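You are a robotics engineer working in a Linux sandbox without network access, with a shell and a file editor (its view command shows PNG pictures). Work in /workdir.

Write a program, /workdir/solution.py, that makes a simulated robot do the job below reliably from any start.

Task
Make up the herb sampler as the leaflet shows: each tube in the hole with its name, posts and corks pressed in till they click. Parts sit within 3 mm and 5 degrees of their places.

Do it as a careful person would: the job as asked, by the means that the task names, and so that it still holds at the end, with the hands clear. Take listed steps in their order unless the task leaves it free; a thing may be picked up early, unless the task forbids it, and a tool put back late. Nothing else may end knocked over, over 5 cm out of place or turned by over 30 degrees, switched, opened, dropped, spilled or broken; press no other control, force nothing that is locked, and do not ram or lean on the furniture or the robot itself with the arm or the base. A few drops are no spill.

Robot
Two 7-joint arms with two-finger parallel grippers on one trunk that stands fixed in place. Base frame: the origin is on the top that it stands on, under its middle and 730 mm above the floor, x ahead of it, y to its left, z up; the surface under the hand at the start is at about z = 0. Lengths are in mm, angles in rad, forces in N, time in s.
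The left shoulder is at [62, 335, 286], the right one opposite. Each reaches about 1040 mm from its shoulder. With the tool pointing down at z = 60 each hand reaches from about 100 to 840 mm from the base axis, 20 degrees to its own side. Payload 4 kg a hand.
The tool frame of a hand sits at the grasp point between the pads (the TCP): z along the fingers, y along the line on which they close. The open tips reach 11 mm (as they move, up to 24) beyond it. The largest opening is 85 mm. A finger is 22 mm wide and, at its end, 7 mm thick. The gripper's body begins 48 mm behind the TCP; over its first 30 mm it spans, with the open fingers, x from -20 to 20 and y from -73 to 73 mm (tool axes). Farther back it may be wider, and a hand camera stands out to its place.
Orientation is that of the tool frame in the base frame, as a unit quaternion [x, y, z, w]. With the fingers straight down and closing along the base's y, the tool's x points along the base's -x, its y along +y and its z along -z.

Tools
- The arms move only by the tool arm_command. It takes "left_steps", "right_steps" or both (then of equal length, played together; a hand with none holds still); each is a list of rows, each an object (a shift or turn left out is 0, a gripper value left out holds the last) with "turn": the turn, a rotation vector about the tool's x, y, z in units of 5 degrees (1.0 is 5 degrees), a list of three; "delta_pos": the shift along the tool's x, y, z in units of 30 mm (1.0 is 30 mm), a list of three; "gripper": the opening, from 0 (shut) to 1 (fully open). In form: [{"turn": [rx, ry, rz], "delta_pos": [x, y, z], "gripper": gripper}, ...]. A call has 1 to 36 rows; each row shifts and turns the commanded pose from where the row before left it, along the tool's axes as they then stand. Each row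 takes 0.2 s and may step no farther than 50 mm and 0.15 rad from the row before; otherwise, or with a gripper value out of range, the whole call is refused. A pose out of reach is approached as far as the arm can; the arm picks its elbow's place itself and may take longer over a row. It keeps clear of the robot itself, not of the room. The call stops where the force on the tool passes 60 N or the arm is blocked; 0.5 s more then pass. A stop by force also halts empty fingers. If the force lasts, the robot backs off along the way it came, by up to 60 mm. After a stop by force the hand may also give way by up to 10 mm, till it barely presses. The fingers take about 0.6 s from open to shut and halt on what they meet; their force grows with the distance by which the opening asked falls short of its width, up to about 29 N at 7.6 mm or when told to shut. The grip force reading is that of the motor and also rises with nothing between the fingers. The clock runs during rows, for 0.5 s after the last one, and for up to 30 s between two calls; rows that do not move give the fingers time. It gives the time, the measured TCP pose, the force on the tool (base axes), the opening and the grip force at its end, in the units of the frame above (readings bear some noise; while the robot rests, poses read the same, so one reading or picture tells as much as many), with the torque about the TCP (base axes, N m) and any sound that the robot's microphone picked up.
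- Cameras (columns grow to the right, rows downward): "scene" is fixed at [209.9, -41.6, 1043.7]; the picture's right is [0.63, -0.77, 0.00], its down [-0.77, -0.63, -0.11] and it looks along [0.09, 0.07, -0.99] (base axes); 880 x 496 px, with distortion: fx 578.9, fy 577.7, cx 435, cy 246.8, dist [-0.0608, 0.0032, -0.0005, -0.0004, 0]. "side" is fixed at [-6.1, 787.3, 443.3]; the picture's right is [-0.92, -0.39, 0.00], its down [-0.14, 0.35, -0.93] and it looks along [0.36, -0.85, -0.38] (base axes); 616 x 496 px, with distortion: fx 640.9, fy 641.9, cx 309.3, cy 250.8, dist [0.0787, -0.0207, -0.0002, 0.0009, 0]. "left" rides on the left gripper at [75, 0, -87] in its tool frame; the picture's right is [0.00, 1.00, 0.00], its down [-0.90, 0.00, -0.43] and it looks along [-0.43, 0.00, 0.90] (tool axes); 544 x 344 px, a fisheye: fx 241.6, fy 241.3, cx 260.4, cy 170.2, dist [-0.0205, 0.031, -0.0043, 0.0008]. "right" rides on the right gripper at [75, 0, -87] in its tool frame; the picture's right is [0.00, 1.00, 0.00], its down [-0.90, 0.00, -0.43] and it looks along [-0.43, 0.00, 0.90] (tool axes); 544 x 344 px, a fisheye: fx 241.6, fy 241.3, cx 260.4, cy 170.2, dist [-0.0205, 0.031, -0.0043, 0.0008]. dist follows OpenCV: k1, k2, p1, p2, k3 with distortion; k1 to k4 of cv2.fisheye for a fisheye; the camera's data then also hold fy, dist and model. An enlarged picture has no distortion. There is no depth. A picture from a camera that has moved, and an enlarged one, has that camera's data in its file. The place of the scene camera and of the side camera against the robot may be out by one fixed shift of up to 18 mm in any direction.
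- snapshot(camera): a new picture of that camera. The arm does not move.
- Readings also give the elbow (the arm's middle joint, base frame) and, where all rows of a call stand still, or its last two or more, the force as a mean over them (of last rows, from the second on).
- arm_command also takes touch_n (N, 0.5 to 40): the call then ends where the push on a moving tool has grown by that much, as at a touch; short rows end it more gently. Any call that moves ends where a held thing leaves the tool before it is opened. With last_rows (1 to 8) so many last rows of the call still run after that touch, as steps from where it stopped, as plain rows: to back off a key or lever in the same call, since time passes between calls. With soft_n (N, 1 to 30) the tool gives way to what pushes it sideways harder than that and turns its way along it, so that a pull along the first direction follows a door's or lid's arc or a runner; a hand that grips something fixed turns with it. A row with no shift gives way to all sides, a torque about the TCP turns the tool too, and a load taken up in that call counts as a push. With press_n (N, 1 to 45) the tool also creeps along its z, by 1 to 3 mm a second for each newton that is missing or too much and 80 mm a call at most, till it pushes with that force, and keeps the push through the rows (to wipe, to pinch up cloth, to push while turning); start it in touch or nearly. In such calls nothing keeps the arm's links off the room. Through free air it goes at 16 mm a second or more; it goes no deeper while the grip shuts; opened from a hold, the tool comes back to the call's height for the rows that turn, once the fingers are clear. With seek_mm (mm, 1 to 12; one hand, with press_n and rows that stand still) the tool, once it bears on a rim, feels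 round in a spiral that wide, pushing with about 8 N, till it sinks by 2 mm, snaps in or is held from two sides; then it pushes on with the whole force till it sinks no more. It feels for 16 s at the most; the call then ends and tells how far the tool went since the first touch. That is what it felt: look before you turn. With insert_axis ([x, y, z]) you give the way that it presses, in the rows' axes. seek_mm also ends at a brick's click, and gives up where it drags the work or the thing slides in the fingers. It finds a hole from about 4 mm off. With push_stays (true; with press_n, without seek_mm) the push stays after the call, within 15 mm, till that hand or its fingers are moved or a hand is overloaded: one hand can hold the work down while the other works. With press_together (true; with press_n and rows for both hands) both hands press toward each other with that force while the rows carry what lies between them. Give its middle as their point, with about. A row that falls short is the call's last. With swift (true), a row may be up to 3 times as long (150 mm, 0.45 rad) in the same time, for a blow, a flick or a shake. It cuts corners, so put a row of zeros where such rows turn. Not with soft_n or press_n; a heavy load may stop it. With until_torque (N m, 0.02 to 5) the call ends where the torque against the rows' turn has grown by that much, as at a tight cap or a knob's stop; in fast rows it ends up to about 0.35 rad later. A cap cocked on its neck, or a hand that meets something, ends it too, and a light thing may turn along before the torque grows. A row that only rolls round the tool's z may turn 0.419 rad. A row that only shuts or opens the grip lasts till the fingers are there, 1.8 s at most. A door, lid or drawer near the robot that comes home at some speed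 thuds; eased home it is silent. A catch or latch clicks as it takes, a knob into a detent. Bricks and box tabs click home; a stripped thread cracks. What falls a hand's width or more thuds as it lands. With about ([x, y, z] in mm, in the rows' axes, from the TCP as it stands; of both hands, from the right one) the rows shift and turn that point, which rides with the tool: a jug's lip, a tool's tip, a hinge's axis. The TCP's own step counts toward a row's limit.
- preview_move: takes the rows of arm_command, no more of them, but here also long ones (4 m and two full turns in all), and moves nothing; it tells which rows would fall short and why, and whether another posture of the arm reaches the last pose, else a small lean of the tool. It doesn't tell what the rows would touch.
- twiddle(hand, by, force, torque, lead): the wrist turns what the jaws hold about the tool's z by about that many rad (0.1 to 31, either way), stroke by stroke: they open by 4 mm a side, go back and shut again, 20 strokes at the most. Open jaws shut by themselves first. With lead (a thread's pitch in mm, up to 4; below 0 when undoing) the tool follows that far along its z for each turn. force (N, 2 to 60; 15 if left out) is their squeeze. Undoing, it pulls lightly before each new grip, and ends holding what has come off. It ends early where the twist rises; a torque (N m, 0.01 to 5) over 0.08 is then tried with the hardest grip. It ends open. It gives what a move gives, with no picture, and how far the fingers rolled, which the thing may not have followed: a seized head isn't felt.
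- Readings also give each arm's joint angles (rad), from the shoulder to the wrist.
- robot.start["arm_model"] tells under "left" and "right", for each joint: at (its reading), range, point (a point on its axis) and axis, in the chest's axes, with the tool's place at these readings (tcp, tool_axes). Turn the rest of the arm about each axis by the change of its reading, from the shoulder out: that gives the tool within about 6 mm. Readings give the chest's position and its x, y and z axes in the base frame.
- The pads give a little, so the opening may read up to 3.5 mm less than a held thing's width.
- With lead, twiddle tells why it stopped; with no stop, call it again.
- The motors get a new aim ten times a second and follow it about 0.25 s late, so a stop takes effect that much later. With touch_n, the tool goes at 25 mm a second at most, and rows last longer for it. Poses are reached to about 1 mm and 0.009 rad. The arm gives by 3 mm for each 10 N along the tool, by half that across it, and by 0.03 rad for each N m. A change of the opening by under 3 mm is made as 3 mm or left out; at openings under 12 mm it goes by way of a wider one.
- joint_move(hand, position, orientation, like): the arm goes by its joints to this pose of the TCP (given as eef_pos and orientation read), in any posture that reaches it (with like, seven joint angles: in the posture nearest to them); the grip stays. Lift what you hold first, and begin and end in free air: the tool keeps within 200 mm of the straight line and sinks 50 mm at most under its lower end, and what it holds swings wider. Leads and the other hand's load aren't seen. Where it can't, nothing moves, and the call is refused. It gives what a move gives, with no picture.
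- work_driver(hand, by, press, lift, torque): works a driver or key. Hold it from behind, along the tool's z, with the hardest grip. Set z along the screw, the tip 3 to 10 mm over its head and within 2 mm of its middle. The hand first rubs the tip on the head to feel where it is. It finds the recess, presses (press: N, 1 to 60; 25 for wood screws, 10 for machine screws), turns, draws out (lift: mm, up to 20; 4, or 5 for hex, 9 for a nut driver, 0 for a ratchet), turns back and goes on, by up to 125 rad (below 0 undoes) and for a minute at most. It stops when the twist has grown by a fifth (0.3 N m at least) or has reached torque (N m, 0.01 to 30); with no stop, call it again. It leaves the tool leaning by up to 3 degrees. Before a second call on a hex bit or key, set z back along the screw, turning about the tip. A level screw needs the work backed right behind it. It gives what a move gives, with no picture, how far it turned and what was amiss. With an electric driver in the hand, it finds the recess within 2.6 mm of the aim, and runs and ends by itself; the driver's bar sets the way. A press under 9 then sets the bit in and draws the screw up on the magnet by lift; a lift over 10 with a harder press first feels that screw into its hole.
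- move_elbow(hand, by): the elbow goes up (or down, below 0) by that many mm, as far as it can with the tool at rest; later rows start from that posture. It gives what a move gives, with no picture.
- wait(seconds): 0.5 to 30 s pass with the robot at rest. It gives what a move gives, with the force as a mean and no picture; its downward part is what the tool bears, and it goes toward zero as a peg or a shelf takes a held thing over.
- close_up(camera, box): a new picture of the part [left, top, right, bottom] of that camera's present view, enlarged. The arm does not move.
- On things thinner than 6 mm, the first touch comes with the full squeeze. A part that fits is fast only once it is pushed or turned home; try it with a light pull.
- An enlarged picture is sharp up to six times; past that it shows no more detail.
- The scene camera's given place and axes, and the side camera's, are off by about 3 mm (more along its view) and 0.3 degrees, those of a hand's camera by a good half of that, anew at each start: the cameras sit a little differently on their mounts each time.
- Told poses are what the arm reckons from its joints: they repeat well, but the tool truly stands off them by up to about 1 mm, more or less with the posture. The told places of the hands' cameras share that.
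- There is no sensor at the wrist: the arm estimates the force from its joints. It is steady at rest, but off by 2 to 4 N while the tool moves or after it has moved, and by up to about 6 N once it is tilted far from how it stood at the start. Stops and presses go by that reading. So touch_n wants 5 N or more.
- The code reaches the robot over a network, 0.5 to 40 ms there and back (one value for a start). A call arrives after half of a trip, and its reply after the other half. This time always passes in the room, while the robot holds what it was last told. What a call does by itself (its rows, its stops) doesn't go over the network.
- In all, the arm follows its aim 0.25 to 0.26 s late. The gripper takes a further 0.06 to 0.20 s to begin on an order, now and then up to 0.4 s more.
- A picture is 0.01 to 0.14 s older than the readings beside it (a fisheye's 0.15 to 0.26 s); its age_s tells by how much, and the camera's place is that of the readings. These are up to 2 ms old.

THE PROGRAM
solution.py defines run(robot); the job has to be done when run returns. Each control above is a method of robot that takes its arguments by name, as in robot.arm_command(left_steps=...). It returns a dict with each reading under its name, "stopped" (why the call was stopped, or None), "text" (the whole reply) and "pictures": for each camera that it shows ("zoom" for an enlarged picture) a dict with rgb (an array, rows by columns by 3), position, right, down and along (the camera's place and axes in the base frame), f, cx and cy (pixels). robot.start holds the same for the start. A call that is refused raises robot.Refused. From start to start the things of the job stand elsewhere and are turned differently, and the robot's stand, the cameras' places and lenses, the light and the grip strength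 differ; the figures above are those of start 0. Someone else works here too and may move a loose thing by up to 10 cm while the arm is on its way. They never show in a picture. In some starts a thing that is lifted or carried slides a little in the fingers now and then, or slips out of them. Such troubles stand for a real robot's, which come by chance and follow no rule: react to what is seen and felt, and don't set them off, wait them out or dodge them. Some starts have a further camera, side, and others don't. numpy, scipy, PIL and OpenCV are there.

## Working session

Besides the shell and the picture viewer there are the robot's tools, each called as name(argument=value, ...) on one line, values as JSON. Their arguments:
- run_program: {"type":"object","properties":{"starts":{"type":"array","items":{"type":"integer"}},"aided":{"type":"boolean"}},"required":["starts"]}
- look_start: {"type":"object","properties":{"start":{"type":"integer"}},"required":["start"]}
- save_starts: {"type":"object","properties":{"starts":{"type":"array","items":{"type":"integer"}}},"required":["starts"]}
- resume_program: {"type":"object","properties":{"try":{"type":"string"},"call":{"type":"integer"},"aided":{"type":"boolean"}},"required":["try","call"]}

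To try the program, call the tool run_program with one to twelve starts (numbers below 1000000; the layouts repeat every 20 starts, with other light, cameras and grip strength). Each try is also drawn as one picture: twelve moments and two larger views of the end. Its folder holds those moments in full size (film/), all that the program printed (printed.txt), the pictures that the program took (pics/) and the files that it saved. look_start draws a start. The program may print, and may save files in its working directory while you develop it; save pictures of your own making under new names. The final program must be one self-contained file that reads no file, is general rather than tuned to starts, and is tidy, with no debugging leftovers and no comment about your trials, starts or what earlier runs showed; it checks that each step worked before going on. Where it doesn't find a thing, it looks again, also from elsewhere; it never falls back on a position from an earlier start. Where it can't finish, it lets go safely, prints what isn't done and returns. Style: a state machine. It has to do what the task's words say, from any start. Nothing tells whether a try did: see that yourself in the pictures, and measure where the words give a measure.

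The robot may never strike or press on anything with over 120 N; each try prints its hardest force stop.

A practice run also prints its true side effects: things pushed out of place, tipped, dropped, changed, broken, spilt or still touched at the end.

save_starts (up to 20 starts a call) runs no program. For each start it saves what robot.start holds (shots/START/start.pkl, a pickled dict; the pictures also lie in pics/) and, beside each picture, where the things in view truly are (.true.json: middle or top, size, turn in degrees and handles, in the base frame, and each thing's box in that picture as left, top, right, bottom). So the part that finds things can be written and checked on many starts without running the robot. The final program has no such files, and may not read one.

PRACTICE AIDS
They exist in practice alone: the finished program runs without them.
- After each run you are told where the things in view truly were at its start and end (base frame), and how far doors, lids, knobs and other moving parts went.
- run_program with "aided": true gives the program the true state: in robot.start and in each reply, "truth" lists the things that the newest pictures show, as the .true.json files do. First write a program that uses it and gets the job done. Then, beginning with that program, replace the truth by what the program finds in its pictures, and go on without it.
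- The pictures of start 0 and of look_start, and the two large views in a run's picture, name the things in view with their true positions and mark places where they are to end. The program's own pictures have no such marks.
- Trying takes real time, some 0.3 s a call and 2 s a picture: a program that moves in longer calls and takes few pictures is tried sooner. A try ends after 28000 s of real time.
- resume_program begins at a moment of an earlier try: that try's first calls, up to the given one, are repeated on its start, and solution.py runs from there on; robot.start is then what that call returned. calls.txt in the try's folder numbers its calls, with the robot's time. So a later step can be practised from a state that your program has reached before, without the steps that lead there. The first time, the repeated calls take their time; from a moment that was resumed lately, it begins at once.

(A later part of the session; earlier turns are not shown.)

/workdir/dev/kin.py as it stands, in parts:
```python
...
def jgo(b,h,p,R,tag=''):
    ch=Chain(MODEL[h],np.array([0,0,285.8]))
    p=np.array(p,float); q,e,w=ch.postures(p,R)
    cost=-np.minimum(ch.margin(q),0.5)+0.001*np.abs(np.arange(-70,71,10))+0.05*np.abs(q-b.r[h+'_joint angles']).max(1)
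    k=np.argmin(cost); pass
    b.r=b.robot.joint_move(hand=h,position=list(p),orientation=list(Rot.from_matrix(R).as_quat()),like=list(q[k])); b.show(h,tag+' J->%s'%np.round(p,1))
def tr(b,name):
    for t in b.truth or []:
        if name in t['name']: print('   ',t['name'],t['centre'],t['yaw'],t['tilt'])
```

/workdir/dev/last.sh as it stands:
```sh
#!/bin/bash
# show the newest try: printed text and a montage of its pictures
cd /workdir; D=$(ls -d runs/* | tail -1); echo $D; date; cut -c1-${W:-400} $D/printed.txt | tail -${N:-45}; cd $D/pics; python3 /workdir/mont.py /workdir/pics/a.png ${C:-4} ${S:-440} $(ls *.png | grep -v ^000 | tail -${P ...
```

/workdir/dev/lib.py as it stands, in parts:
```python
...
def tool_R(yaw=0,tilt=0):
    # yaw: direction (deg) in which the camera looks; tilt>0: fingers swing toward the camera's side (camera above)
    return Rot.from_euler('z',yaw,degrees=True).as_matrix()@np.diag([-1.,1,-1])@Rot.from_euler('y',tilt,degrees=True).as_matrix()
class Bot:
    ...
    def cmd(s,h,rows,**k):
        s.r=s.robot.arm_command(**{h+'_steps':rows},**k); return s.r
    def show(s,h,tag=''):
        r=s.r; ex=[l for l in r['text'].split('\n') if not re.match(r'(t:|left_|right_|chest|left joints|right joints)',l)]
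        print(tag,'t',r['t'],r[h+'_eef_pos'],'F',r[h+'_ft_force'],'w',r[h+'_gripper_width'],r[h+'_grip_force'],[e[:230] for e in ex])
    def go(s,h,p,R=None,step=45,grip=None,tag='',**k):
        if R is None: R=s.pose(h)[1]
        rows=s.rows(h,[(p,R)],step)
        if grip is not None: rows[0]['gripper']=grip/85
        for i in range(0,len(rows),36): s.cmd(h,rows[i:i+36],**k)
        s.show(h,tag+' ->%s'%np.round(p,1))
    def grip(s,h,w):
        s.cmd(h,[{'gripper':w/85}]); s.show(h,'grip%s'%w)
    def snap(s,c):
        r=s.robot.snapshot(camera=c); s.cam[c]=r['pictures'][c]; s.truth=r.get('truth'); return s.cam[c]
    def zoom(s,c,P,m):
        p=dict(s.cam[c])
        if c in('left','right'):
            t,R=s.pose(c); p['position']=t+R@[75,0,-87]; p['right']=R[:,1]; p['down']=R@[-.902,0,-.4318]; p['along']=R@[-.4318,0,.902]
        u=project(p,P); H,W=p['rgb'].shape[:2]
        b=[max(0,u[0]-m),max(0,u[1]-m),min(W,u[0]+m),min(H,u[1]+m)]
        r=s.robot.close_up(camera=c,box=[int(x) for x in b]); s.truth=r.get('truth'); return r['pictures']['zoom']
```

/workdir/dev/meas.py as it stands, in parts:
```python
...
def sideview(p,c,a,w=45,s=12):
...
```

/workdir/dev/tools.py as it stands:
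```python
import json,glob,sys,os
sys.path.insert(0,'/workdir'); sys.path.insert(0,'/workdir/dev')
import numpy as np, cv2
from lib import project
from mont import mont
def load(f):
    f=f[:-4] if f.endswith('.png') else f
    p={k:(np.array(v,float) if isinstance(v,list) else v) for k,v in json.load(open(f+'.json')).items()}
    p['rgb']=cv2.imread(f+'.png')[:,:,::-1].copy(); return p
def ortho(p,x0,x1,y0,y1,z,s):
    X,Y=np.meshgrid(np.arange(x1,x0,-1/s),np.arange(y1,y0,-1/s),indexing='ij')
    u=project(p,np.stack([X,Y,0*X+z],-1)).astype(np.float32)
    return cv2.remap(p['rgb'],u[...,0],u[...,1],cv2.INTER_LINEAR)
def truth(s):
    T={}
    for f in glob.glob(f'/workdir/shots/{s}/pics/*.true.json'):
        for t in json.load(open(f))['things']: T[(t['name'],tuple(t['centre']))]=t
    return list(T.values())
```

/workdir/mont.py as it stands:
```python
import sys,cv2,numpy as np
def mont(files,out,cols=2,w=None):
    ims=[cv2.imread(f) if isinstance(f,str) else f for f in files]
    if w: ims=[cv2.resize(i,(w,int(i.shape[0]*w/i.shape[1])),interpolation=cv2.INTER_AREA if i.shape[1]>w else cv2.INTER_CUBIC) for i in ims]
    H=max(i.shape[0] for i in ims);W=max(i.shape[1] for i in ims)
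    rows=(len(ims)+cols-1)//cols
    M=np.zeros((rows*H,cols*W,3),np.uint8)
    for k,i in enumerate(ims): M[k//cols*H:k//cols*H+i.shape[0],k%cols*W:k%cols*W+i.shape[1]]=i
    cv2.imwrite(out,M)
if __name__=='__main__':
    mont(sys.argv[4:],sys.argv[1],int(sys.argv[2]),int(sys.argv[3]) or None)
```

resume_program(try="007_start1", call=13, aided=true)

```text
start 1: the program ran to its end; ended at 71 s after 21 calls; force stops 0; side effects: none; picture: runs/008_start1/film.png
truly, at the start (base frame, mm): rack rail middle [390.0, -10.0, 16.0], turned -90.0 degrees; mint tube middle [330.0, 190.0, 68.0], turned -120.0 degrees; camomile tube middle [260.0, 310.0, 68.0], turned -105.0 degrees; hibiscus tube middle [330.0, 250.0, 68.0], turned -90.0 degrees; lavender tube middle [260.0, 250.0, 68.0], turned -75.0 degrees; marigold tube middle [260.0, 190.0, 68.0], turned -60.0 degrees; rack post middle [438.0, -151.0, 19.0], turned 106.0 degrees; rack post middle [315.0, -296.0, 19.0], turned 116.0 degrees; cork stopper middle [370.0, -237.0, 23.0], turned 92.0 degrees; cork stopper middle [362.0, -328.0, 23.0], turned -114.0 degrees; cork stopper middle [433.0, -286.0, 23.0], turned 21.0 degrees; cork stopper middle [320.0, -210.0, 23.0], turned -90.0 degrees; cork stopper middle [461.0, -345.0, 13.0], turned 89.0 degrees; rack base middle [270.0, -10.0, 21.0], turned -90.0 degrees; sampler board middle [330.0, -10.0, 19.0], turned -90.0 degrees; herb sampler leaflet middle [615.0, 34.0, 133.0], turned -92.0 degrees
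truly, at the end (base frame, mm): rack rail middle [390.0, -10.0, 16.0], turned -90.0 degrees; mint tube middle [330.0, 190.0, 68.0], turned -120.0 degrees; camomile tube middle [260.0, 310.0, 68.0], turned -105.0 degrees; hibiscus tube middle [330.0, 250.0, 68.0], turned -90.0 degrees; lavender tube middle [260.0, 250.0, 68.0], turned -75.0 degrees; marigold tube middle [260.0, 190.0, 68.0], turned -60.0 degrees; rack post middle [438.0, -151.0, 19.0], turned 106.0 degrees; rack post middle [270.0, -126.0, 56.0], turned 49.0 degrees; cork stopper middle [370.0, -237.0, 23.0], turned 92.0 degrees; cork stopper middle [362.0, -328.0, 23.0], turned -114.0 degrees; cork stopper middle [433.0, -286.0, 23.0], turned 21.0 degrees; cork stopper middle [320.0, -210.0, 23.0], turned -90.0 degrees; cork stopper middle [461.0, -345.0, 13.0], turned 89.0 degrees; rack base middle [270.0, -9.0, 21.0], turned -90.0 degrees; sampler board middle [330.0, -10.0, 19.0], turned -90.0 degrees; herb sampler leaflet middle [615.0, 34.0, 133.0], turned -92.0 degrees
dict_keys(['stopped', 'text', 't', 'left_eef_pos', 'left_orientation', 'left_ft_force', 'left_ft_torque', 'left_gripper_width', 'left_grip_force', 'left_joint angles', 'left_elbow', 'right_eef_pos', 'right_orientation', 'right_ft_force', 'right_ft_torque', 'right_gripper_width', 'right_grip_force', 'right_joint angles', 'right_elbow', "right joints allow a turn about the tool's z of", 'chest position', 'chest axes', 'truth', 'pictures', 'arm_model'])
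 ->[ 340 -200  200] t 47.7 [339.8, -200.4, 200.0] F [-0.3, 0.0, -0.9] w 17.6 29.0 []
 J->[ 278.6 -113.1  165.2] t 55.7 [278.3, -112.6, 165.5] F [0.0, -0.6, -0.6] w 17.6 28.8 []
 ->[ 278.6 -113.1  165.2] t 57.4 [279.5, -113.3, 164.9] F [2.4, 1.0, 0.3] w 17.6 28.3 []
 ->[ 278.6 -113.1   81.2] t 58.5 [278.0, -113.9, 81.0] F [2.0, 0.9, -0.1] w 17.6 29.0 []
    rack post [438.0, -151.0, 19.0] 106.0 90
    rack post [270.0, -128.0, 71.0] 49.0 180
ins ->[ 278.6 -113.1   67.2] t 60.0 [278.6, -113.0, 66.7] F [2.7, 1.8, 0.5] w 17.6 29.3 []
    rack post [438.0, -151.0, 19.0] 106.0 90
    rack post [270.0, -127.0, 57.0] 49.0 180
press8 t 62.1 [278.4, -112.4, 66.0] F [2.3, 1.2, 8.4] w 17.6 28.9 []
    rack post [438.0, -151.0, 19.0] 106.0 90
    rack post [270.0, -127.0, 56.0] 49.0 180
press15 t 64.3 [278.5, -112.3, 65.9] F [2.2, 0.8, 13.9] w 17.6 29.3 []
    rack post [438.0, -151.0, 19.0] 106.0 90
    rack post [270.0, -127.0, 56.0] 49.0 180
press22 t 66.4 [278.5, -112.3, 65.6] F [1.9, 0.2, 21.5] w 17.6 29.2 []
    rack post [438.0, -151.0, 19.0] 106.0 90
    rack post [270.0, -127.0, 56.0] 49.0 180
press30 t 68.5 [278.9, -111.9, 60.5] F [2.2, 1.7, 26.0] w 17.6 28.9 []
    rack post [438.0, -151.0, 19.0] 106.0 90
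    rack post [270.0, -127.0, 56.0] 49.0 180
grip34 t 70.0 [278.9, -111.7, 60.5] F [2.0, 2.1, 0.4] w 34.6 0.1 []
 ->[ 278.6 -113.1  165.2] t 71.3 [277.7, -115.4, 155.1] F [2.0, 1.1, 0.0] w 34.6 0.1 []
    rack post [438.0, -151.0, 19.0] 106.0 90
    rack post [270.0, -126.0, 56.0] 49.0 180
    rack base [270.0, -9.0, 21.0] -90.0 0
```

```bash
N=0 /workdir/dev/last.sh
```

```text
runs/008_start1
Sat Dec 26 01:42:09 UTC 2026
```

View /workdir/pics/a.png

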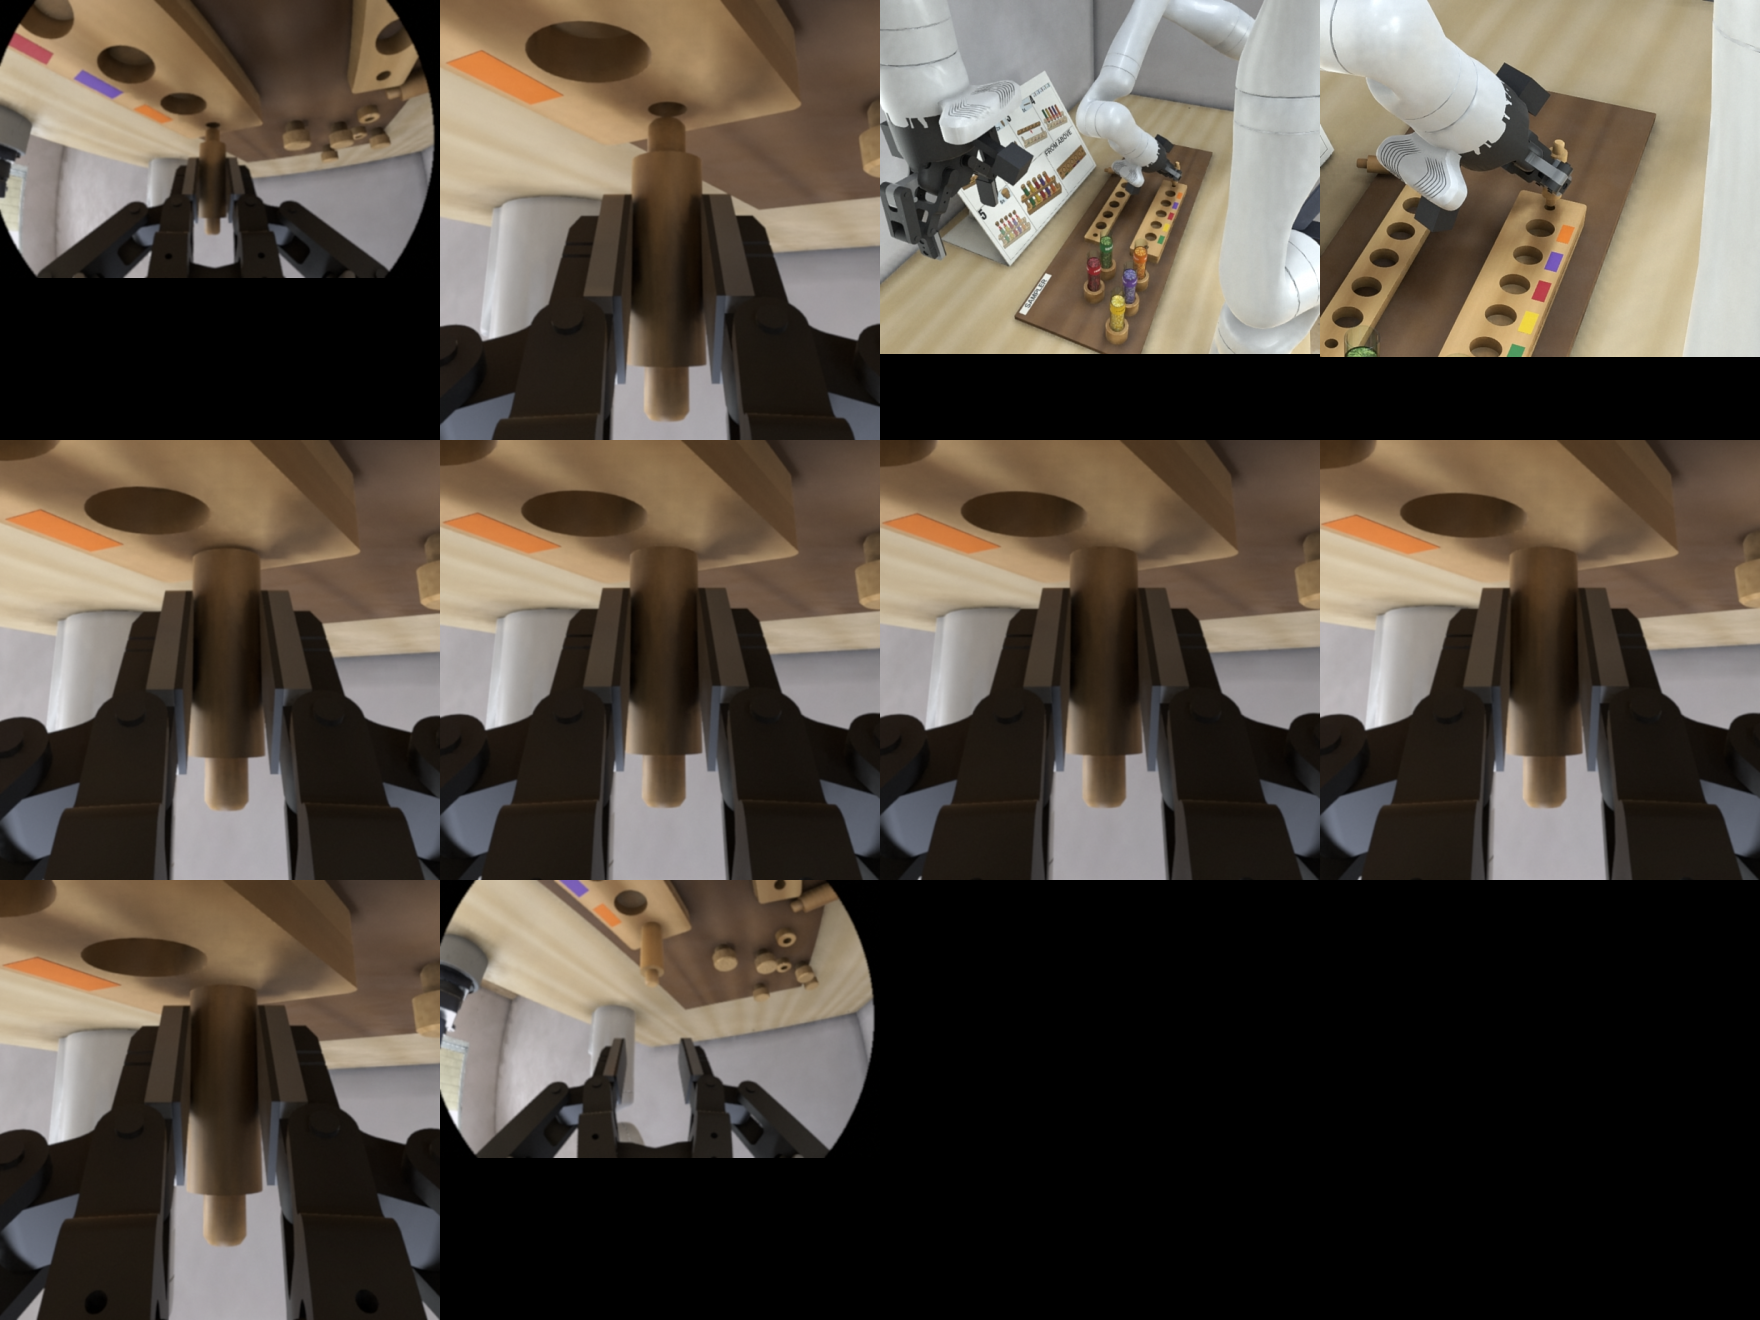

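```bash
cd /workdir/dev; cat ../runs/008_start1/calls.txt | tail -22 | tr '\n' ';'; cat > e2.py <<'E'
def run(robot):
    b=Bot(robot); h='right'
    b.go(h,[270,-126,150],tool_R(-120,0)); b.go(h,[270,-126,150],tool_R(-120,0))
    b.grip(h,0)
    b.go(h,[270,-126,122]); b.snap(h); b.zoom(h,[270,-126,60],50)
    b.go(h,[270,-126,110],touch_n=5,step=3)
    for f in (10,20,30,38,45):
        b.cmd(h,[{}]*8,press_n=f); b.show(h,'press%d'%f)
        if 'click' in b.r['text']: break
    print(b.r['text'][-300:], b.r.keys())
    b.cmd(h,[{}]*2); b.show(h,'rest')
    b.cmd(h,[{'delta_pos':[0,0,-1]}]); b.show(h,'up30')
    b.snap(h);b.zoom(h,[270,-126,60],50); tr(b,'post'); tr(b,'base')
E
cat lib.py model.py kin.py e2.py > ../solution.py
```

```text
13 46.0 s arm_command;14 47.7 s arm_command;15 55.7 s joint_move;16 57.4 s arm_command;17 58.5 s arm_command;18 58.5 s snapshot;19 58.5 s close_up;20 58.5 s snapshot;21 58.5 s close_up;22 60.0 s arm_command;23 60.0 s close_up;24 62.1 s arm_command;25 62.1 s close_up;26 64.3 s arm_command;27 64.3 s close_up;28 66.4 s arm_command;29 66.4 s close_up;30 68.5 s arm_command;31 68.5 s close_up;32 70.0 s arm_command;33 71.3 s arm_command;34 71.3 s snapshot;
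```

resume_program(try="008_start1", call=33, aided=true)

```text
start 1: the program ran to its end; ended at 89 s after 16 calls; force stops 0; side effects: none; picture: runs/009_start1/film.png
truly, at the start (base frame, mm): rack rail middle [390.0, -10.0, 16.0], turned -90.0 degrees; mint tube middle [330.0, 190.0, 68.0], turned -120.0 degrees; camomile tube middle [260.0, 310.0, 68.0], turned -105.0 degrees; hibiscus tube middle [330.0, 250.0, 68.0], turned -90.0 degrees; lavender tube middle [260.0, 250.0, 68.0], turned -75.0 degrees; marigold tube middle [260.0, 190.0, 68.0], turned -60.0 degrees; rack post middle [438.0, -151.0, 19.0], turned 106.0 degrees; rack post middle [315.0, -296.0, 19.0], turned 116.0 degrees; cork stopper middle [370.0, -237.0, 23.0], turned 92.0 degrees; cork stopper middle [362.0, -328.0, 23.0], turned -114.0 degrees; cork stopper middle [433.0, -286.0, 23.0], turned 21.0 degrees; cork stopper middle [320.0, -210.0, 23.0], turned -90.0 degrees; cork stopper middle [461.0, -345.0, 13.0], turned 89.0 degrees; rack base middle [270.0, -10.0, 21.0], turned -90.0 degrees; sampler board middle [330.0, -10.0, 19.0], turned -90.0 degrees; herb sampler leaflet middle [615.0, 34.0, 133.0], turned -92.0 degrees
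truly, at the end (base frame, mm): rack rail middle [390.0, -10.0, 16.0], turned -90.0 degrees; mint tube middle [330.0, 190.0, 68.0], turned -120.0 degrees; camomile tube middle [260.0, 310.0, 68.0], turned -105.0 degrees; hibiscus tube middle [330.0, 250.0, 68.0], turned -90.0 degrees; lavender tube middle [260.0, 250.0, 68.0], turned -75.0 degrees; marigold tube middle [260.0, 190.0, 68.0], turned -60.0 degrees; rack post middle [438.0, -151.0, 19.0], turned 106.0 degrees; rack post middle [271.0, -126.0, 56.0], turned 49.0 degrees; cork stopper middle [370.0, -237.0, 23.0], turned 92.0 degrees; cork stopper middle [362.0, -328.0, 23.0], turned -114.0 degrees; cork stopper middle [433.0, -286.0, 23.0], turned 21.0 degrees; cork stopper middle [320.0, -210.0, 23.0], turned -90.0 degrees; cork stopper middle [461.0, -345.0, 13.0], turned 89.0 degrees; rack base middle [271.0, -8.0, 21.0], turned -90.0 degrees; sampler board middle [330.0, -10.0, 19.0], turned -90.0 degrees; herb sampler leaflet middle [615.0, 34.0, 133.0], turned -92.0 degrees
 ->[ 270 -126  150] t 73.0 [269.5, -125.5, 149.9] F [0.8, 0.6, -0.6] w 34.6 0.1 []
 ->[ 270 -126  150] t 73.7 [270.0, -126.2, 149.9] F [0.9, 0.3, -0.6] w 34.6 0.1 []
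grip0 t 74.8 [270.0, -126.2, 149.8] F [0.4, 0.2, 0.3] w 0.0 23.0 []
 ->[ 270 -126  122] t 75.5 [269.7, -125.5, 121.8] F [1.1, -1.0, 0.6] w 0.0 23.4 []
 ->[ 270 -126  110] t 76.9 [270.0, -126.1, 115.3] F [1.4, -0.2, 0.3] w 0.0 23.6 ["stopped in row 4 (right hand): the force on the tool changed by as much as was asked; the commanded pose now lies on the row's line, as far along as the tool got"]
press10 t 79.0 [270.1, -126.0, 115.1] F [0.7, -0.9, 9.1] w 0.0 19.3 []
press20 t 81.1 [270.4, -125.6, 115.1] F [-0.5, -2.6, 20.4] w 0.0 18.8 []
press30 t 83.2 [270.5, -125.0, 115.1] F [-1.2, -3.6, 29.3] w 0.0 18.9 []
press38 t 85.3 [271.0, -124.7, 115.0] F [-2.2, -4.3, 38.2] w 0.0 18.5 []
press45 t 87.4 [270.9, -124.5, 114.9] F [-2.6, -6.2, 46.7] w 0.0 18.6 []
ip_force: 18.6
right_joint angles: [0.129, 0.428, -0.833, 2.253, 0.538, 0.66, -0.302]
right_elbow: [229.9, -316.0, 671.1]
right joints allow a turn about the tool's z of: [4.712, -4.189]
chest position: [-0.1, -0.1, 285.7]
chest axes: [[1.0, 0.0, 0.0004], [0.0, 1.0, -0.0002], [-0.0004, 0.0002, 1.0]] dict_keys(['stopped', 'text', 't', 'left_eef_pos', 'left_orientation', 'left_ft_force', 'left_mean force', 'left_ft_torque', 'left_gripper_width', 'left_grip_force', 'left_joint angles', 'left_elbow', 'right_eef_pos', 'right_orientation', 'right_ft_force', 'right_mean force', 'right_ft_torque', 'right_gripper_width', 'right_grip_force', 'right_joint angles', 'right_elbow', "right joints allow a turn about the tool's z of", 'chest position', 'chest axes', 'truth', 'pictures'])
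rest t 88.3 [270.9, -124.5, 114.9] F [-2.6, -6.0, 46.6] w 0.0 19.1 []
up30 t 89.0 [270.3, -125.7, 129.2] F [1.0, -0.2, 0.1] w 0.0 23.6 []
    rack post [438.0, -151.0, 19.0] 106.0 90
    rack post [271.0, -126.0, 56.0] 49.0 180
    rack base [271.0, -8.0, 21.0] -90.0 0
```

```bash
cd /workdir/dev; cat > e2.py <<'E'
def run(robot):
    b=Bot(robot); h='right'
    b.grip(h,40)
    b.go(h,[271,-126,85]); b.grip(h,0); b.go(h,[271,-126,100],step=3); b.snap(h); tr(b,'post'); tr(b,'base')
    b.go(h,[271,-126,88],step=3,touch_n=6)
    b.cmd(h,[{}]*8,press_n=20); b.show(h,'press')
    b.grip(h,34); b.go(h,[271,-126,200]); b.go(h,[400,-150,200])
    b.snap('scene'); b.zoom('scene',[438,-151,19],30)
    R=tool_R(196,45); c=np.array([438,-151,19.]); g=np.array([-5.7,0,18.7]); p=c-R@g
    h='left'
    b.go('right',[400,-400,300])
    b.grip(h,34)
    jgo(b,h,p+[0,0,200],tool_R(196,0))
    b.go(h,p+[0,0,200],R)
    jgo(b,h,p+[0,0,200],R)
    b.go(h,p+[0,0,30],R); b.snap(h); b.zoom(h,c,70)
    b.go(h,p,R,step=10,touch_n=8)
    b.grip(h,0); b.go(h,p+[0,0,160],R)
    b.snap(h); b.zoom(h,p+[0,0,160]+R@g,90); tr(b,'post')
    b.go(h,[380,0,200],tool_R(196,0))
    R=tool_R(180,-45); c=np.array([271,110,32+24.]); p=c-R@g
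    jgo(b,h,p+[0,0,130],tool_R(180,0))
    b.go(h,p+[0,0,130],R)
    b.go(h,p+[0,0,16],R); b.snap(h); b.zoom(h,c+[0,0,5],90); tr(b,'post')
    b.go(h,p+[0,0,2],R,step=3,touch_n=6,tag='ins'); b.zoom(h,c,90); tr(b,'post')
    for f in (8,15,22):
        b.cmd(h,[{}]*8,press_n=f,insert_axis=list(R.T@[0,0,-1])); b.show(h,'press%d'%f)
        if 'click' in b.r['text']: break
    b.grip(h,34); b.go(h,p+[0,0,100],R); b.snap(h); tr(b,'post'); tr(b,'base')
E
cat lib.py model.py kin.py e2.py > ../solution.py; tail -3 ../runs/009_start1/calls.txt
```

```text
47 89.0 s arm_command
48 89.0 s snapshot
49 89.0 s close_up
```

resume_program(try="009_start1", call=47, aided=true)

```text
start 1: the program ran to its end; ended at 133 s after 39 calls; force stops 0; side effects: none; picture: runs/010_start1/film.png
truly, at the start (base frame, mm): rack rail middle [390.0, -10.0, 16.0], turned -90.0 degrees; mint tube middle [330.0, 190.0, 68.0], turned -120.0 degrees; camomile tube middle [260.0, 310.0, 68.0], turned -105.0 degrees; hibiscus tube middle [330.0, 250.0, 68.0], turned -90.0 degrees; lavender tube middle [260.0, 250.0, 68.0], turned -75.0 degrees; marigold tube middle [260.0, 190.0, 68.0], turned -60.0 degrees; rack post middle [438.0, -151.0, 19.0], turned 106.0 degrees; rack post middle [315.0, -296.0, 19.0], turned 116.0 degrees; cork stopper middle [370.0, -237.0, 23.0], turned 92.0 degrees; cork stopper middle [362.0, -328.0, 23.0], turned -114.0 degrees; cork stopper middle [433.0, -286.0, 23.0], turned 21.0 degrees; cork stopper middle [320.0, -210.0, 23.0], turned -90.0 degrees; cork stopper middle [461.0, -345.0, 13.0], turned 89.0 degrees; rack base middle [270.0, -10.0, 21.0], turned -90.0 degrees; sampler board middle [330.0, -10.0, 19.0], turned -90.0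 degrees; herb sampler leaflet middle [615.0, 34.0, 133.0], turned -92.0 degrees
truly, at the end (base frame, mm): rack rail middle [390.0, -10.0, 16.0], turned -90.0 degrees; mint tube middle [330.0, 190.0, 68.0], turned -120.0 degrees; camomile tube middle [260.0, 310.0, 68.0], turned -105.0 degrees; hibiscus tube middle [330.0, 250.0, 68.0], turned -90.0 degrees; lavender tube middle [260.0, 250.0, 68.0], turned -75.0 degrees; marigold tube middle [260.0, 190.0, 68.0], turned -60.0 degrees; rack post middle [272.0, 110.0, 56.0], turned 10.0 degrees; rack post middle [272.0, -126.0, 56.0], turned 48.0 degrees; cork stopper middle [370.0, -237.0, 23.0], turned 92.0 degrees; cork stopper middle [362.0, -328.0, 23.0], turned -114.0 degrees; cork stopper middle [433.0, -286.0, 23.0], turned 21.0 degrees; cork stopper middle [320.0, -210.0, 23.0], turned -90.0 degrees; cork stopper middle [461.0, -345.0, 13.0], turned 89.0 degrees; rack base middle [272.0, -8.0, 21.0], turned -90.0 degrees; sampler board middle [330.0, -10.0, 19.0], turned -90.0 degrees; herb sampler leaflet middle [615.0, 34.0, 133.0], turned -92.0 degrees
.6 28.9 []
    rack post [438.0, -151.0, 19.0] 106.0 90
    rack post [272.0, -125.0, 72.0] 49.0 179
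    rack base [271.0, -7.0, 21.0] -90.0 0
 ->[ 271 -126   88] t 94.9 [271.0, -125.5, 87.7] F [1.3, -1.2, 0.4] w 17.6 28.6 []
press t 97.0 [271.5, -125.7, 84.4] F [-1.3, -2.5, 18.9] w 17.6 28.5 []
grip34 t 98.4 [271.3, -125.5, 84.4] F [0.1, -0.1, 0.2] w 34.6 0.1 []
 ->[ 271 -126  200] t 99.5 [271.0, -126.3, 193.7] F [1.0, 0.1, 0.1] w 34.6 0.0 []
 ->[ 400 -150  200] t 100.8 [399.9, -150.6, 198.9] F [0.6, -0.2, 1.1] w 34.6 0.1 []
 ->[ 400 -400  300] t 102.5 [401.1, -399.3, 300.6] F [0.5, -0.3, 0.5] w 34.6 0.1 []
grip34 t 103.8 [399.7, 449.8, 349.9] F [0.9, 2.8, 2.2] w 33.6 0.0 []
 J->[ 429.2 -153.5  236.3] t 108.4 [428.8, -154.0, 235.8] F [2.2, -0.2, 0.7] w 33.6 0.1 []
 ->[ 429.2 -153.5  236.3] t 110.1 [430.2, -152.0, 237.4] F [-0.5, 0.8, 3.9] w 33.6 0.1 []
 J->[ 429.2 -153.5  236.3] t 111.1 [429.3, -153.5, 236.6] F [-0.8, 1.1, 4.4] w 33.6 0.1 []
 ->[ 429.2 -153.5   66.3] t 112.4 [428.5, -154.4, 67.0] F [-0.2, -0.5, 2.3] w 33.6 0.0 []
 ->[ 429.2 -153.5   36.3] t 114.1 [429.6, -152.9, 34.7] F [-0.6, 0.7, 2.1] w 33.6 0.2 []
grip0 t 115.0 [428.8, -153.2, 34.8] F [-0.9, 0.6, 2.2] w 17.6 28.4 []
 ->[ 429.2 -153.5  196.3] t 116.3 [430.0, -152.7, 197.2] F [-0.3, -0.9, 2.3] w 17.6 28.8 []
    rack post [438.0, -151.0, 182.0] 107.0 90
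    rack post [272.0, -125.0, 56.0] 49.0 180
 ->[380   0 200] t 118.1 [379.7, -0.7, 200.3] F [-1.5, 0.3, 0.9] w 17.6 29.3 []
 J->[288.3 110.  195.2] t 119.9 [288.2, 110.2, 195.0] F [-0.5, 0.9, 1.7] w 17.6 29.0 []
 ->[288.3 110.  195.2] t 121.8 [288.4, 109.5, 195.4] F [-0.3, 0.7, 3.8] w 17.6 28.9 []
 ->[288.3 110.   81.2] t 123.0 [287.8, 110.9, 81.0] F [0.0, 1.8, 2.6] w 17.6 28.9 []
    rack post [272.0, 111.0, 73.0] 10.0 1
    rack post [272.0, -125.0, 56.0] 49.0 180
ins ->[288.3 110.   67.2] t 124.5 [287.9, 110.1, 67.0] F [-0.4, 1.5, 1.2] w 17.6 28.5 []
    rack post [272.0, 110.0, 59.0] 10.0 1
    rack post [272.0, -125.0, 56.0] 48.0 180
press8 t 126.6 [288.2, 109.9, 65.5] F [-0.2, 2.0, 9.1] w 17.6 28.6 []
press15 t 128.7 [288.2, 110.2, 64.1] F [0.3, 3.7, 14.6] w 17.6 29.0 ['heard: snap']
press22 t 130.8 [288.2, 110.1, 64.0] F [0.3, 3.9, 22.0] w 17.6 28.6 []
grip34 t 132.1 [288.5, 110.2, 64.0] F [-0.5, 1.0, 1.1] w 34.6 0.1 []
 ->[288.3 110.  165.2] t 133.4 [286.6, 109.6, 157.8] F [0.0, 2.6, 3.3] w 34.6 0.1 []
    rack post [272.0, 110.0, 56.0] 10.0 0
    rack post [272.0, -126.0, 56.0] 48.0 180
    rack base [272.0, -8.0, 21.0] -90.0 0
```

```bash
cd /workdir/dev; ls ../runs/010_start1/pics/*zoom.png ../runs/007_start1/pics/*zoom.png; python3 - <<'E'
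from meas import *
import glob
Z=sorted(glob.glob('/workdir/runs/010_start1/pics/*zoom.png'))
ims=[]
def ax(d): return np.array([np.cos(np.radians(d)),np.sin(np.radians(d)),0])
ims.append(sideview(load(Z[1]),np.array([438,-151,19.]),ax(16+180),40))
ims.append(sideview(load(Z[2]),np.array([438,-151,182.]),ax(17+180),40))
ims.append(sideview(load(glob.glob('/workdir/runs/007_start1/pics/*zoom.png')[0]),np.array([315,-296,140.]),ax(27+180),40))
ims.append(sideview(load('/workdir/runs/005_start1/pics/019_zoom'),np.array([315,-296,19.]),ax(26+180),40))
mont(ims,'/workdir/pics/a.png',4)
E
```

```text
../runs/007_start1/pics/019_zoom.png
../runs/010_start1/pics/076_zoom.png
../runs/010_start1/pics/085_zoom.png
../runs/010_start1/pics/091_zoom.png
../runs/010_start1/pics/098_zoom.png
../runs/010_start1/pics/100_zoom.png
```

View /workdir/pics/a.png

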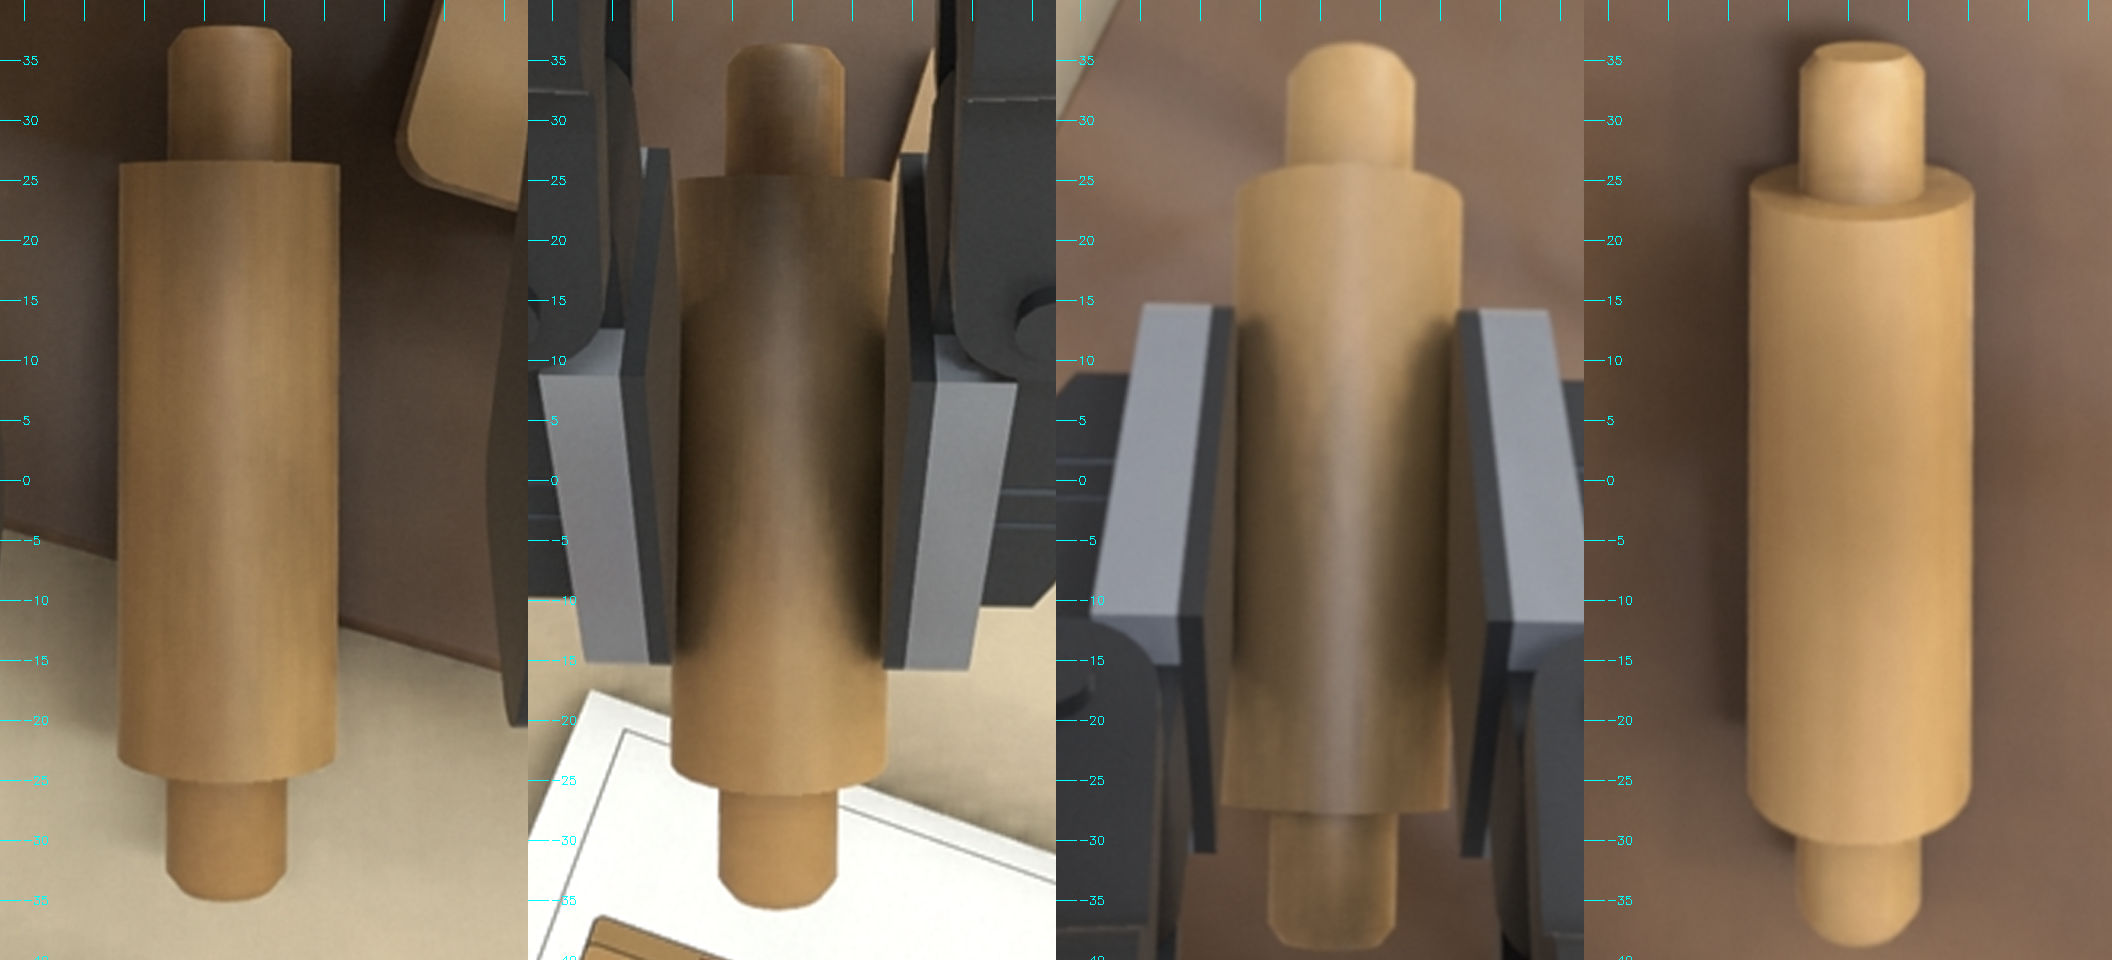

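```bash
cd /workdir/dev; cat > e2.py <<'E'
def run(robot):
    b=Bot(robot); h='left'
    b.go(h,[380,60,200],tool_R(180,0))
    b.grip(h,60)
    b.snap(h); b.zoom(h,[411,-10,16],100)
    R=tool_R(90)
    jgo(b,h,[390,-10,150],R)
    b.go(h,[390,-10,60],R); b.snap(h)
    b.go(h,[390,-10,34.5],R,step=10,touch_n=8); b.grip(h,0)
    b.go(h,[390,-10,130],R); b.go(h,[272,-8,125],R); b.snap(h); tr(b,'rail')
    b.zoom(h,[272,-126,95],50); b.zoom(h,[272,110,95],50)
    b.go(h,[272,-8,100],R,step=3,touch_n=6)
    for f in (8,15,22):
        b.cmd(h,[{}]*8,press_n=f); b.show(h,'press%d'%f)
    b.grip(h,60); b.go(h,[272,-8,200],R); b.snap(h); tr(b,'rail'); tr(b,'base')
    b.grip(h,42)
    for P,y in (([330,190],76),([260,190],-92)):
        jgo(b,h,P+[200],R); b.snap(h); b.zoom(h,P+[100],60)
        b.go(h,P+[150],R); b.go(h,P+[122],R,step=10,touch_n=8); b.grip(h,0)
        b.go(h,P+[230],R); b.snap(h); b.zoom(h,P+[180],70); tr(b,'tube')
        b.go(h,[272,y,215],R); b.snap(h); b.zoom(h,[272,y,110],40)
        b.go(h,[272,y,120],R,step=5,touch_n=6)
        b.grip(h,42); b.go(h,[272,y,200],R); b.snap(h); b.zoom(h,[272,y,120],50); tr(b,'tube')
    jgo(b,h,[400,350,300],tool_R(90))
    h='right'; R=tool_R(-90)
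    b.grip(h,44)
    jgo(b,h,[370,-237,150],R); b.go(h,[370,-237,70],R); b.go(h,[370,-237,46],R,step=10,touch_n=8); b.grip(h,0)
    b.go(h,[370,-237,200],R);b.snap(h); b.zoom(h,[370,-237,180],50); tr(b,'cork')
    b.go(h,[272,-92,185],R); b.snap(h); b.zoom(h,[272,-92,145],70)
    b.go(h,[272,-92,150],R,step=3,touch_n=5); b.snap(h); tr(b,'cork')
    for f in (8,12,16,20,25):
        b.cmd(h,[{}]*8,press_n=f); b.show(h,'press%d'%f)
        if 'heard' in b.r['text']: break
    b.grip(h,44); b.go(h,[272,-92,220],R); b.snap(h); tr(b,'cork')
E
cat lib.py model.py kin.py e2.py > ../solution.py; tail -3 ../runs/010_start1/calls.txt
python3 - <<'E'
s=open('/workdir/dev/kin.py').read().replace("""    for t in b.truth or []:
        if name in t['name']: print('   ',t['name'],t['centre'],t['yaw'],t['tilt'])""","""    print('   ',[(t['name'][:6],*[int(v) for v in t['centre']],int(t['yaw']),t['tilt']) for t in b.truth or [] if name in t['name']])""")
open('/workdir/dev/kin.py','w').write(s)
s=open('/workdir/dev/lib.py').read().replace("e[:230]","e[:60]")
open('/workdir/dev/lib.py','w').write(s)
E
cat lib.py model.py kin.py e2.py > ../solution.py
```

```text
84 132.1 s arm_command
85 133.4 s arm_command
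86 133.4 s snapshot
```

resume_program(try="010_start1", call=85, aided=true)

```text
start 1: the program ran to its end; ended at 222 s after 78 calls; force stops 0; side effects: none; picture: runs/011_start1/film.png
truly, at the start (base frame, mm): rack rail middle [390.0, -10.0, 16.0], turned -90.0 degrees; mint tube middle [330.0, 190.0, 68.0], turned -120.0 degrees; camomile tube middle [260.0, 310.0, 68.0], turned -105.0 degrees; hibiscus tube middle [330.0, 250.0, 68.0], turned -90.0 degrees; lavender tube middle [260.0, 250.0, 68.0], turned -75.0 degrees; marigold tube middle [260.0, 190.0, 68.0], turned -60.0 degrees; rack post middle [438.0, -151.0, 19.0], turned 106.0 degrees; rack post middle [315.0, -296.0, 19.0], turned 116.0 degrees; cork stopper middle [370.0, -237.0, 23.0], turned 92.0 degrees; cork stopper middle [362.0, -328.0, 23.0], turned -114.0 degrees; cork stopper middle [433.0, -286.0, 23.0], turned 21.0 degrees; cork stopper middle [320.0, -210.0, 23.0], turned -90.0 degrees; cork stopper middle [461.0, -345.0, 13.0], turned 89.0 degrees; rack base middle [270.0, -10.0, 21.0], turned -90.0 degrees; sampler board middle [330.0, -10.0, 19.0], turned -90.0 degrees; herb sampler leaflet middle [615.0, 34.0, 133.0], turned -92.0 degrees
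truly, at the end (base frame, mm): rack rail middle [282.0, -22.0, 86.0], turned -93.0 degrees; mint tube middle [286.0, 62.0, 78.0], turned -120.0 degrees; camomile tube middle [260.0, 310.0, 68.0], turned -105.0 degrees; hibiscus tube middle [330.0, 250.0, 68.0], turned -90.0 degrees; lavender tube middle [260.0, 250.0, 68.0], turned -75.0 degrees; marigold tube middle [182.0, 50.0, 18.0], turned -136.0 degrees; rack post middle [288.0, 95.0, 56.0], turned 7.0 degrees; rack post middle [277.0, -141.0, 56.0], turned 56.0 degrees; cork stopper middle [272.0, -92.0, 105.0], turned 92.0 degrees; cork stopper middle [362.0, -328.0, 23.0], turned -114.0 degrees; cork stopper middle [433.0, -286.0, 23.0], turned 21.0 degrees; cork stopper middle [320.0, -210.0, 23.0], turned -90.0 degrees; cork stopper middle [461.0, -345.0, 13.0], turned 89.0 degrees; rack base middle [282.0, -23.0, 21.0], turned -93.0 degrees; sampler board middle [330.0, -10.0, 19.0], turned -90.0 degrees; herb sampler leaflet middle [615.0, 34.0, 133.0], turned -92.0 degrees
72, 76, 78, -120, 0), ('camomi', 260, 310, 68, -105, 0), ('hibisc', 330, 250, 68, -90, 0), ('lavend', 260, 250, 68, -75, 0), ('marigo', 259, 190, 176, -60, 0)]
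 ->[272 -92 215] t 188.9 [272.0, -92.0, 213.7] F [-1.8, 1.5, 1.6] w 25.0 28.7 []
 ->[272 -92 120] t 190.3 [272.6, -91.5, 204.4] F [-1.9, 0.2, 2.4] w 25.0 29.1 ['stopped in row 5 (left hand): the force on the tool changed ']
grip42 t 191.2 [272.6, -91.4, 204.3] F [-1.9, -0.1, 1.9] w 41.9 0.1 []
 ->[272 -92 200] t 191.9 [271.3, -92.6, 199.7] F [-2.2, 0.5, 1.4] w 41.9 0.0 []
    [('mint t', 285, 61, 78, -120, 0), ('camomi', 260, 310, 68, -105, 0), ('hibisc', 330, 250, 68, -90, 0), ('lavend', 260, 250, 68, -75, 0), ('marigo', 271, -92, 150, -60, 0)]
 J->[400. 350. 300.] t 195.6 [399.7, 350.1, 299.6] F [0.6, 0.1, 3.1] w 41.9 0.1 []
grip44 t 196.5 [400.6, -398.9, 300.5] F [1.3, 0.4, 0.9] w 44.5 0.0 []
 J->[ 370. -237.  150.] t 198.7 [369.5, -236.5, 149.7] F [0.6, -0.1, 0.3] w 44.5 0.0 []
 ->[ 370 -237   70] t 199.6 [369.3, -236.8, 70.5] F [0.9, -0.1, 0.7] w 44.5 0.0 []
 ->[ 370 -237   46] t 201.1 [370.9, -237.3, 45.1] F [0.3, -0.7, 0.1] w 44.5 0.0 []
grip0 t 202.2 [370.9, -237.3, 45.1] F [0.4, -0.7, 0.2] w 28.2 28.5 []
 ->[ 370 -237  200] t 203.6 [369.2, -236.9, 200.5] F [0.8, -0.1, 0.1] w 28.2 28.9 []
    [('cork s', 370, -237, 179, 92, 0), ('cork s', 362, -328, 23, -114, 0), ('cork s', 433, -286, 23, 21, 0), ('cork s', 320, -210, 23, -90, 0), ('cork s', 461, -345, 13, 89, 0)]
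 ->[272 -92 185] t 205.7 [272.8, -92.3, 185.2] F [0.2, -0.6, -0.2] w 28.2 28.8 ['heard: thud']
 ->[272 -92 150] t 209.4 [271.6, -91.8, 150.2] F [1.3, 0.7, -0.4] w 28.2 28.5 []
    [('cork s', 272, -92, 128, 92, 1), ('cork s', 362, -328, 23, -114, 0), ('cork s', 433, -286, 23, 21, 0), ('cork s', 320, -210, 23, -90, 0), ('cork s', 461, -345, 13, 89, 0)]
press8 t 211.5 [270.9, -92.1, 130.2] F [2.3, 0.1, 1.0] w 28.2 29.0 []
press12 t 213.6 [271.1, -92.3, 126.5] F [-0.6, -1.6, 11.9] w 28.2 28.6 []
press16 t 215.7 [271.3, -92.0, 126.4] F [-1.1, -2.2, 14.8] w 28.2 28.6 []
press20 t 217.8 [271.6, -91.8, 126.4] F [-1.5, -2.7, 19.8] w 28.2 28.3 []
press25 t 219.9 [271.8, -90.8, 119.0] F [-2.8, -2.6, 20.4] w 27.5 28.7 []
grip44 t 221.3 [272.0, -90.8, 119.1] F [1.5, 0.2, -0.2] w 44.2 0.2 []
 ->[272 -92 220] t 222.5 [271.2, -93.5, 211.9] F [0.7, 0.8, 0.5] w 44.2 0.0 []
    [('cork s', 272, -92, 105, 92, 0), ('cork s', 362, -328, 23, -114, 0), ('cork s', 433, -286, 23, 21, 0), ('cork s', 320, -210, 23, -90, 0), ('cork s', 461, -345, 13, 89, 0)]
```

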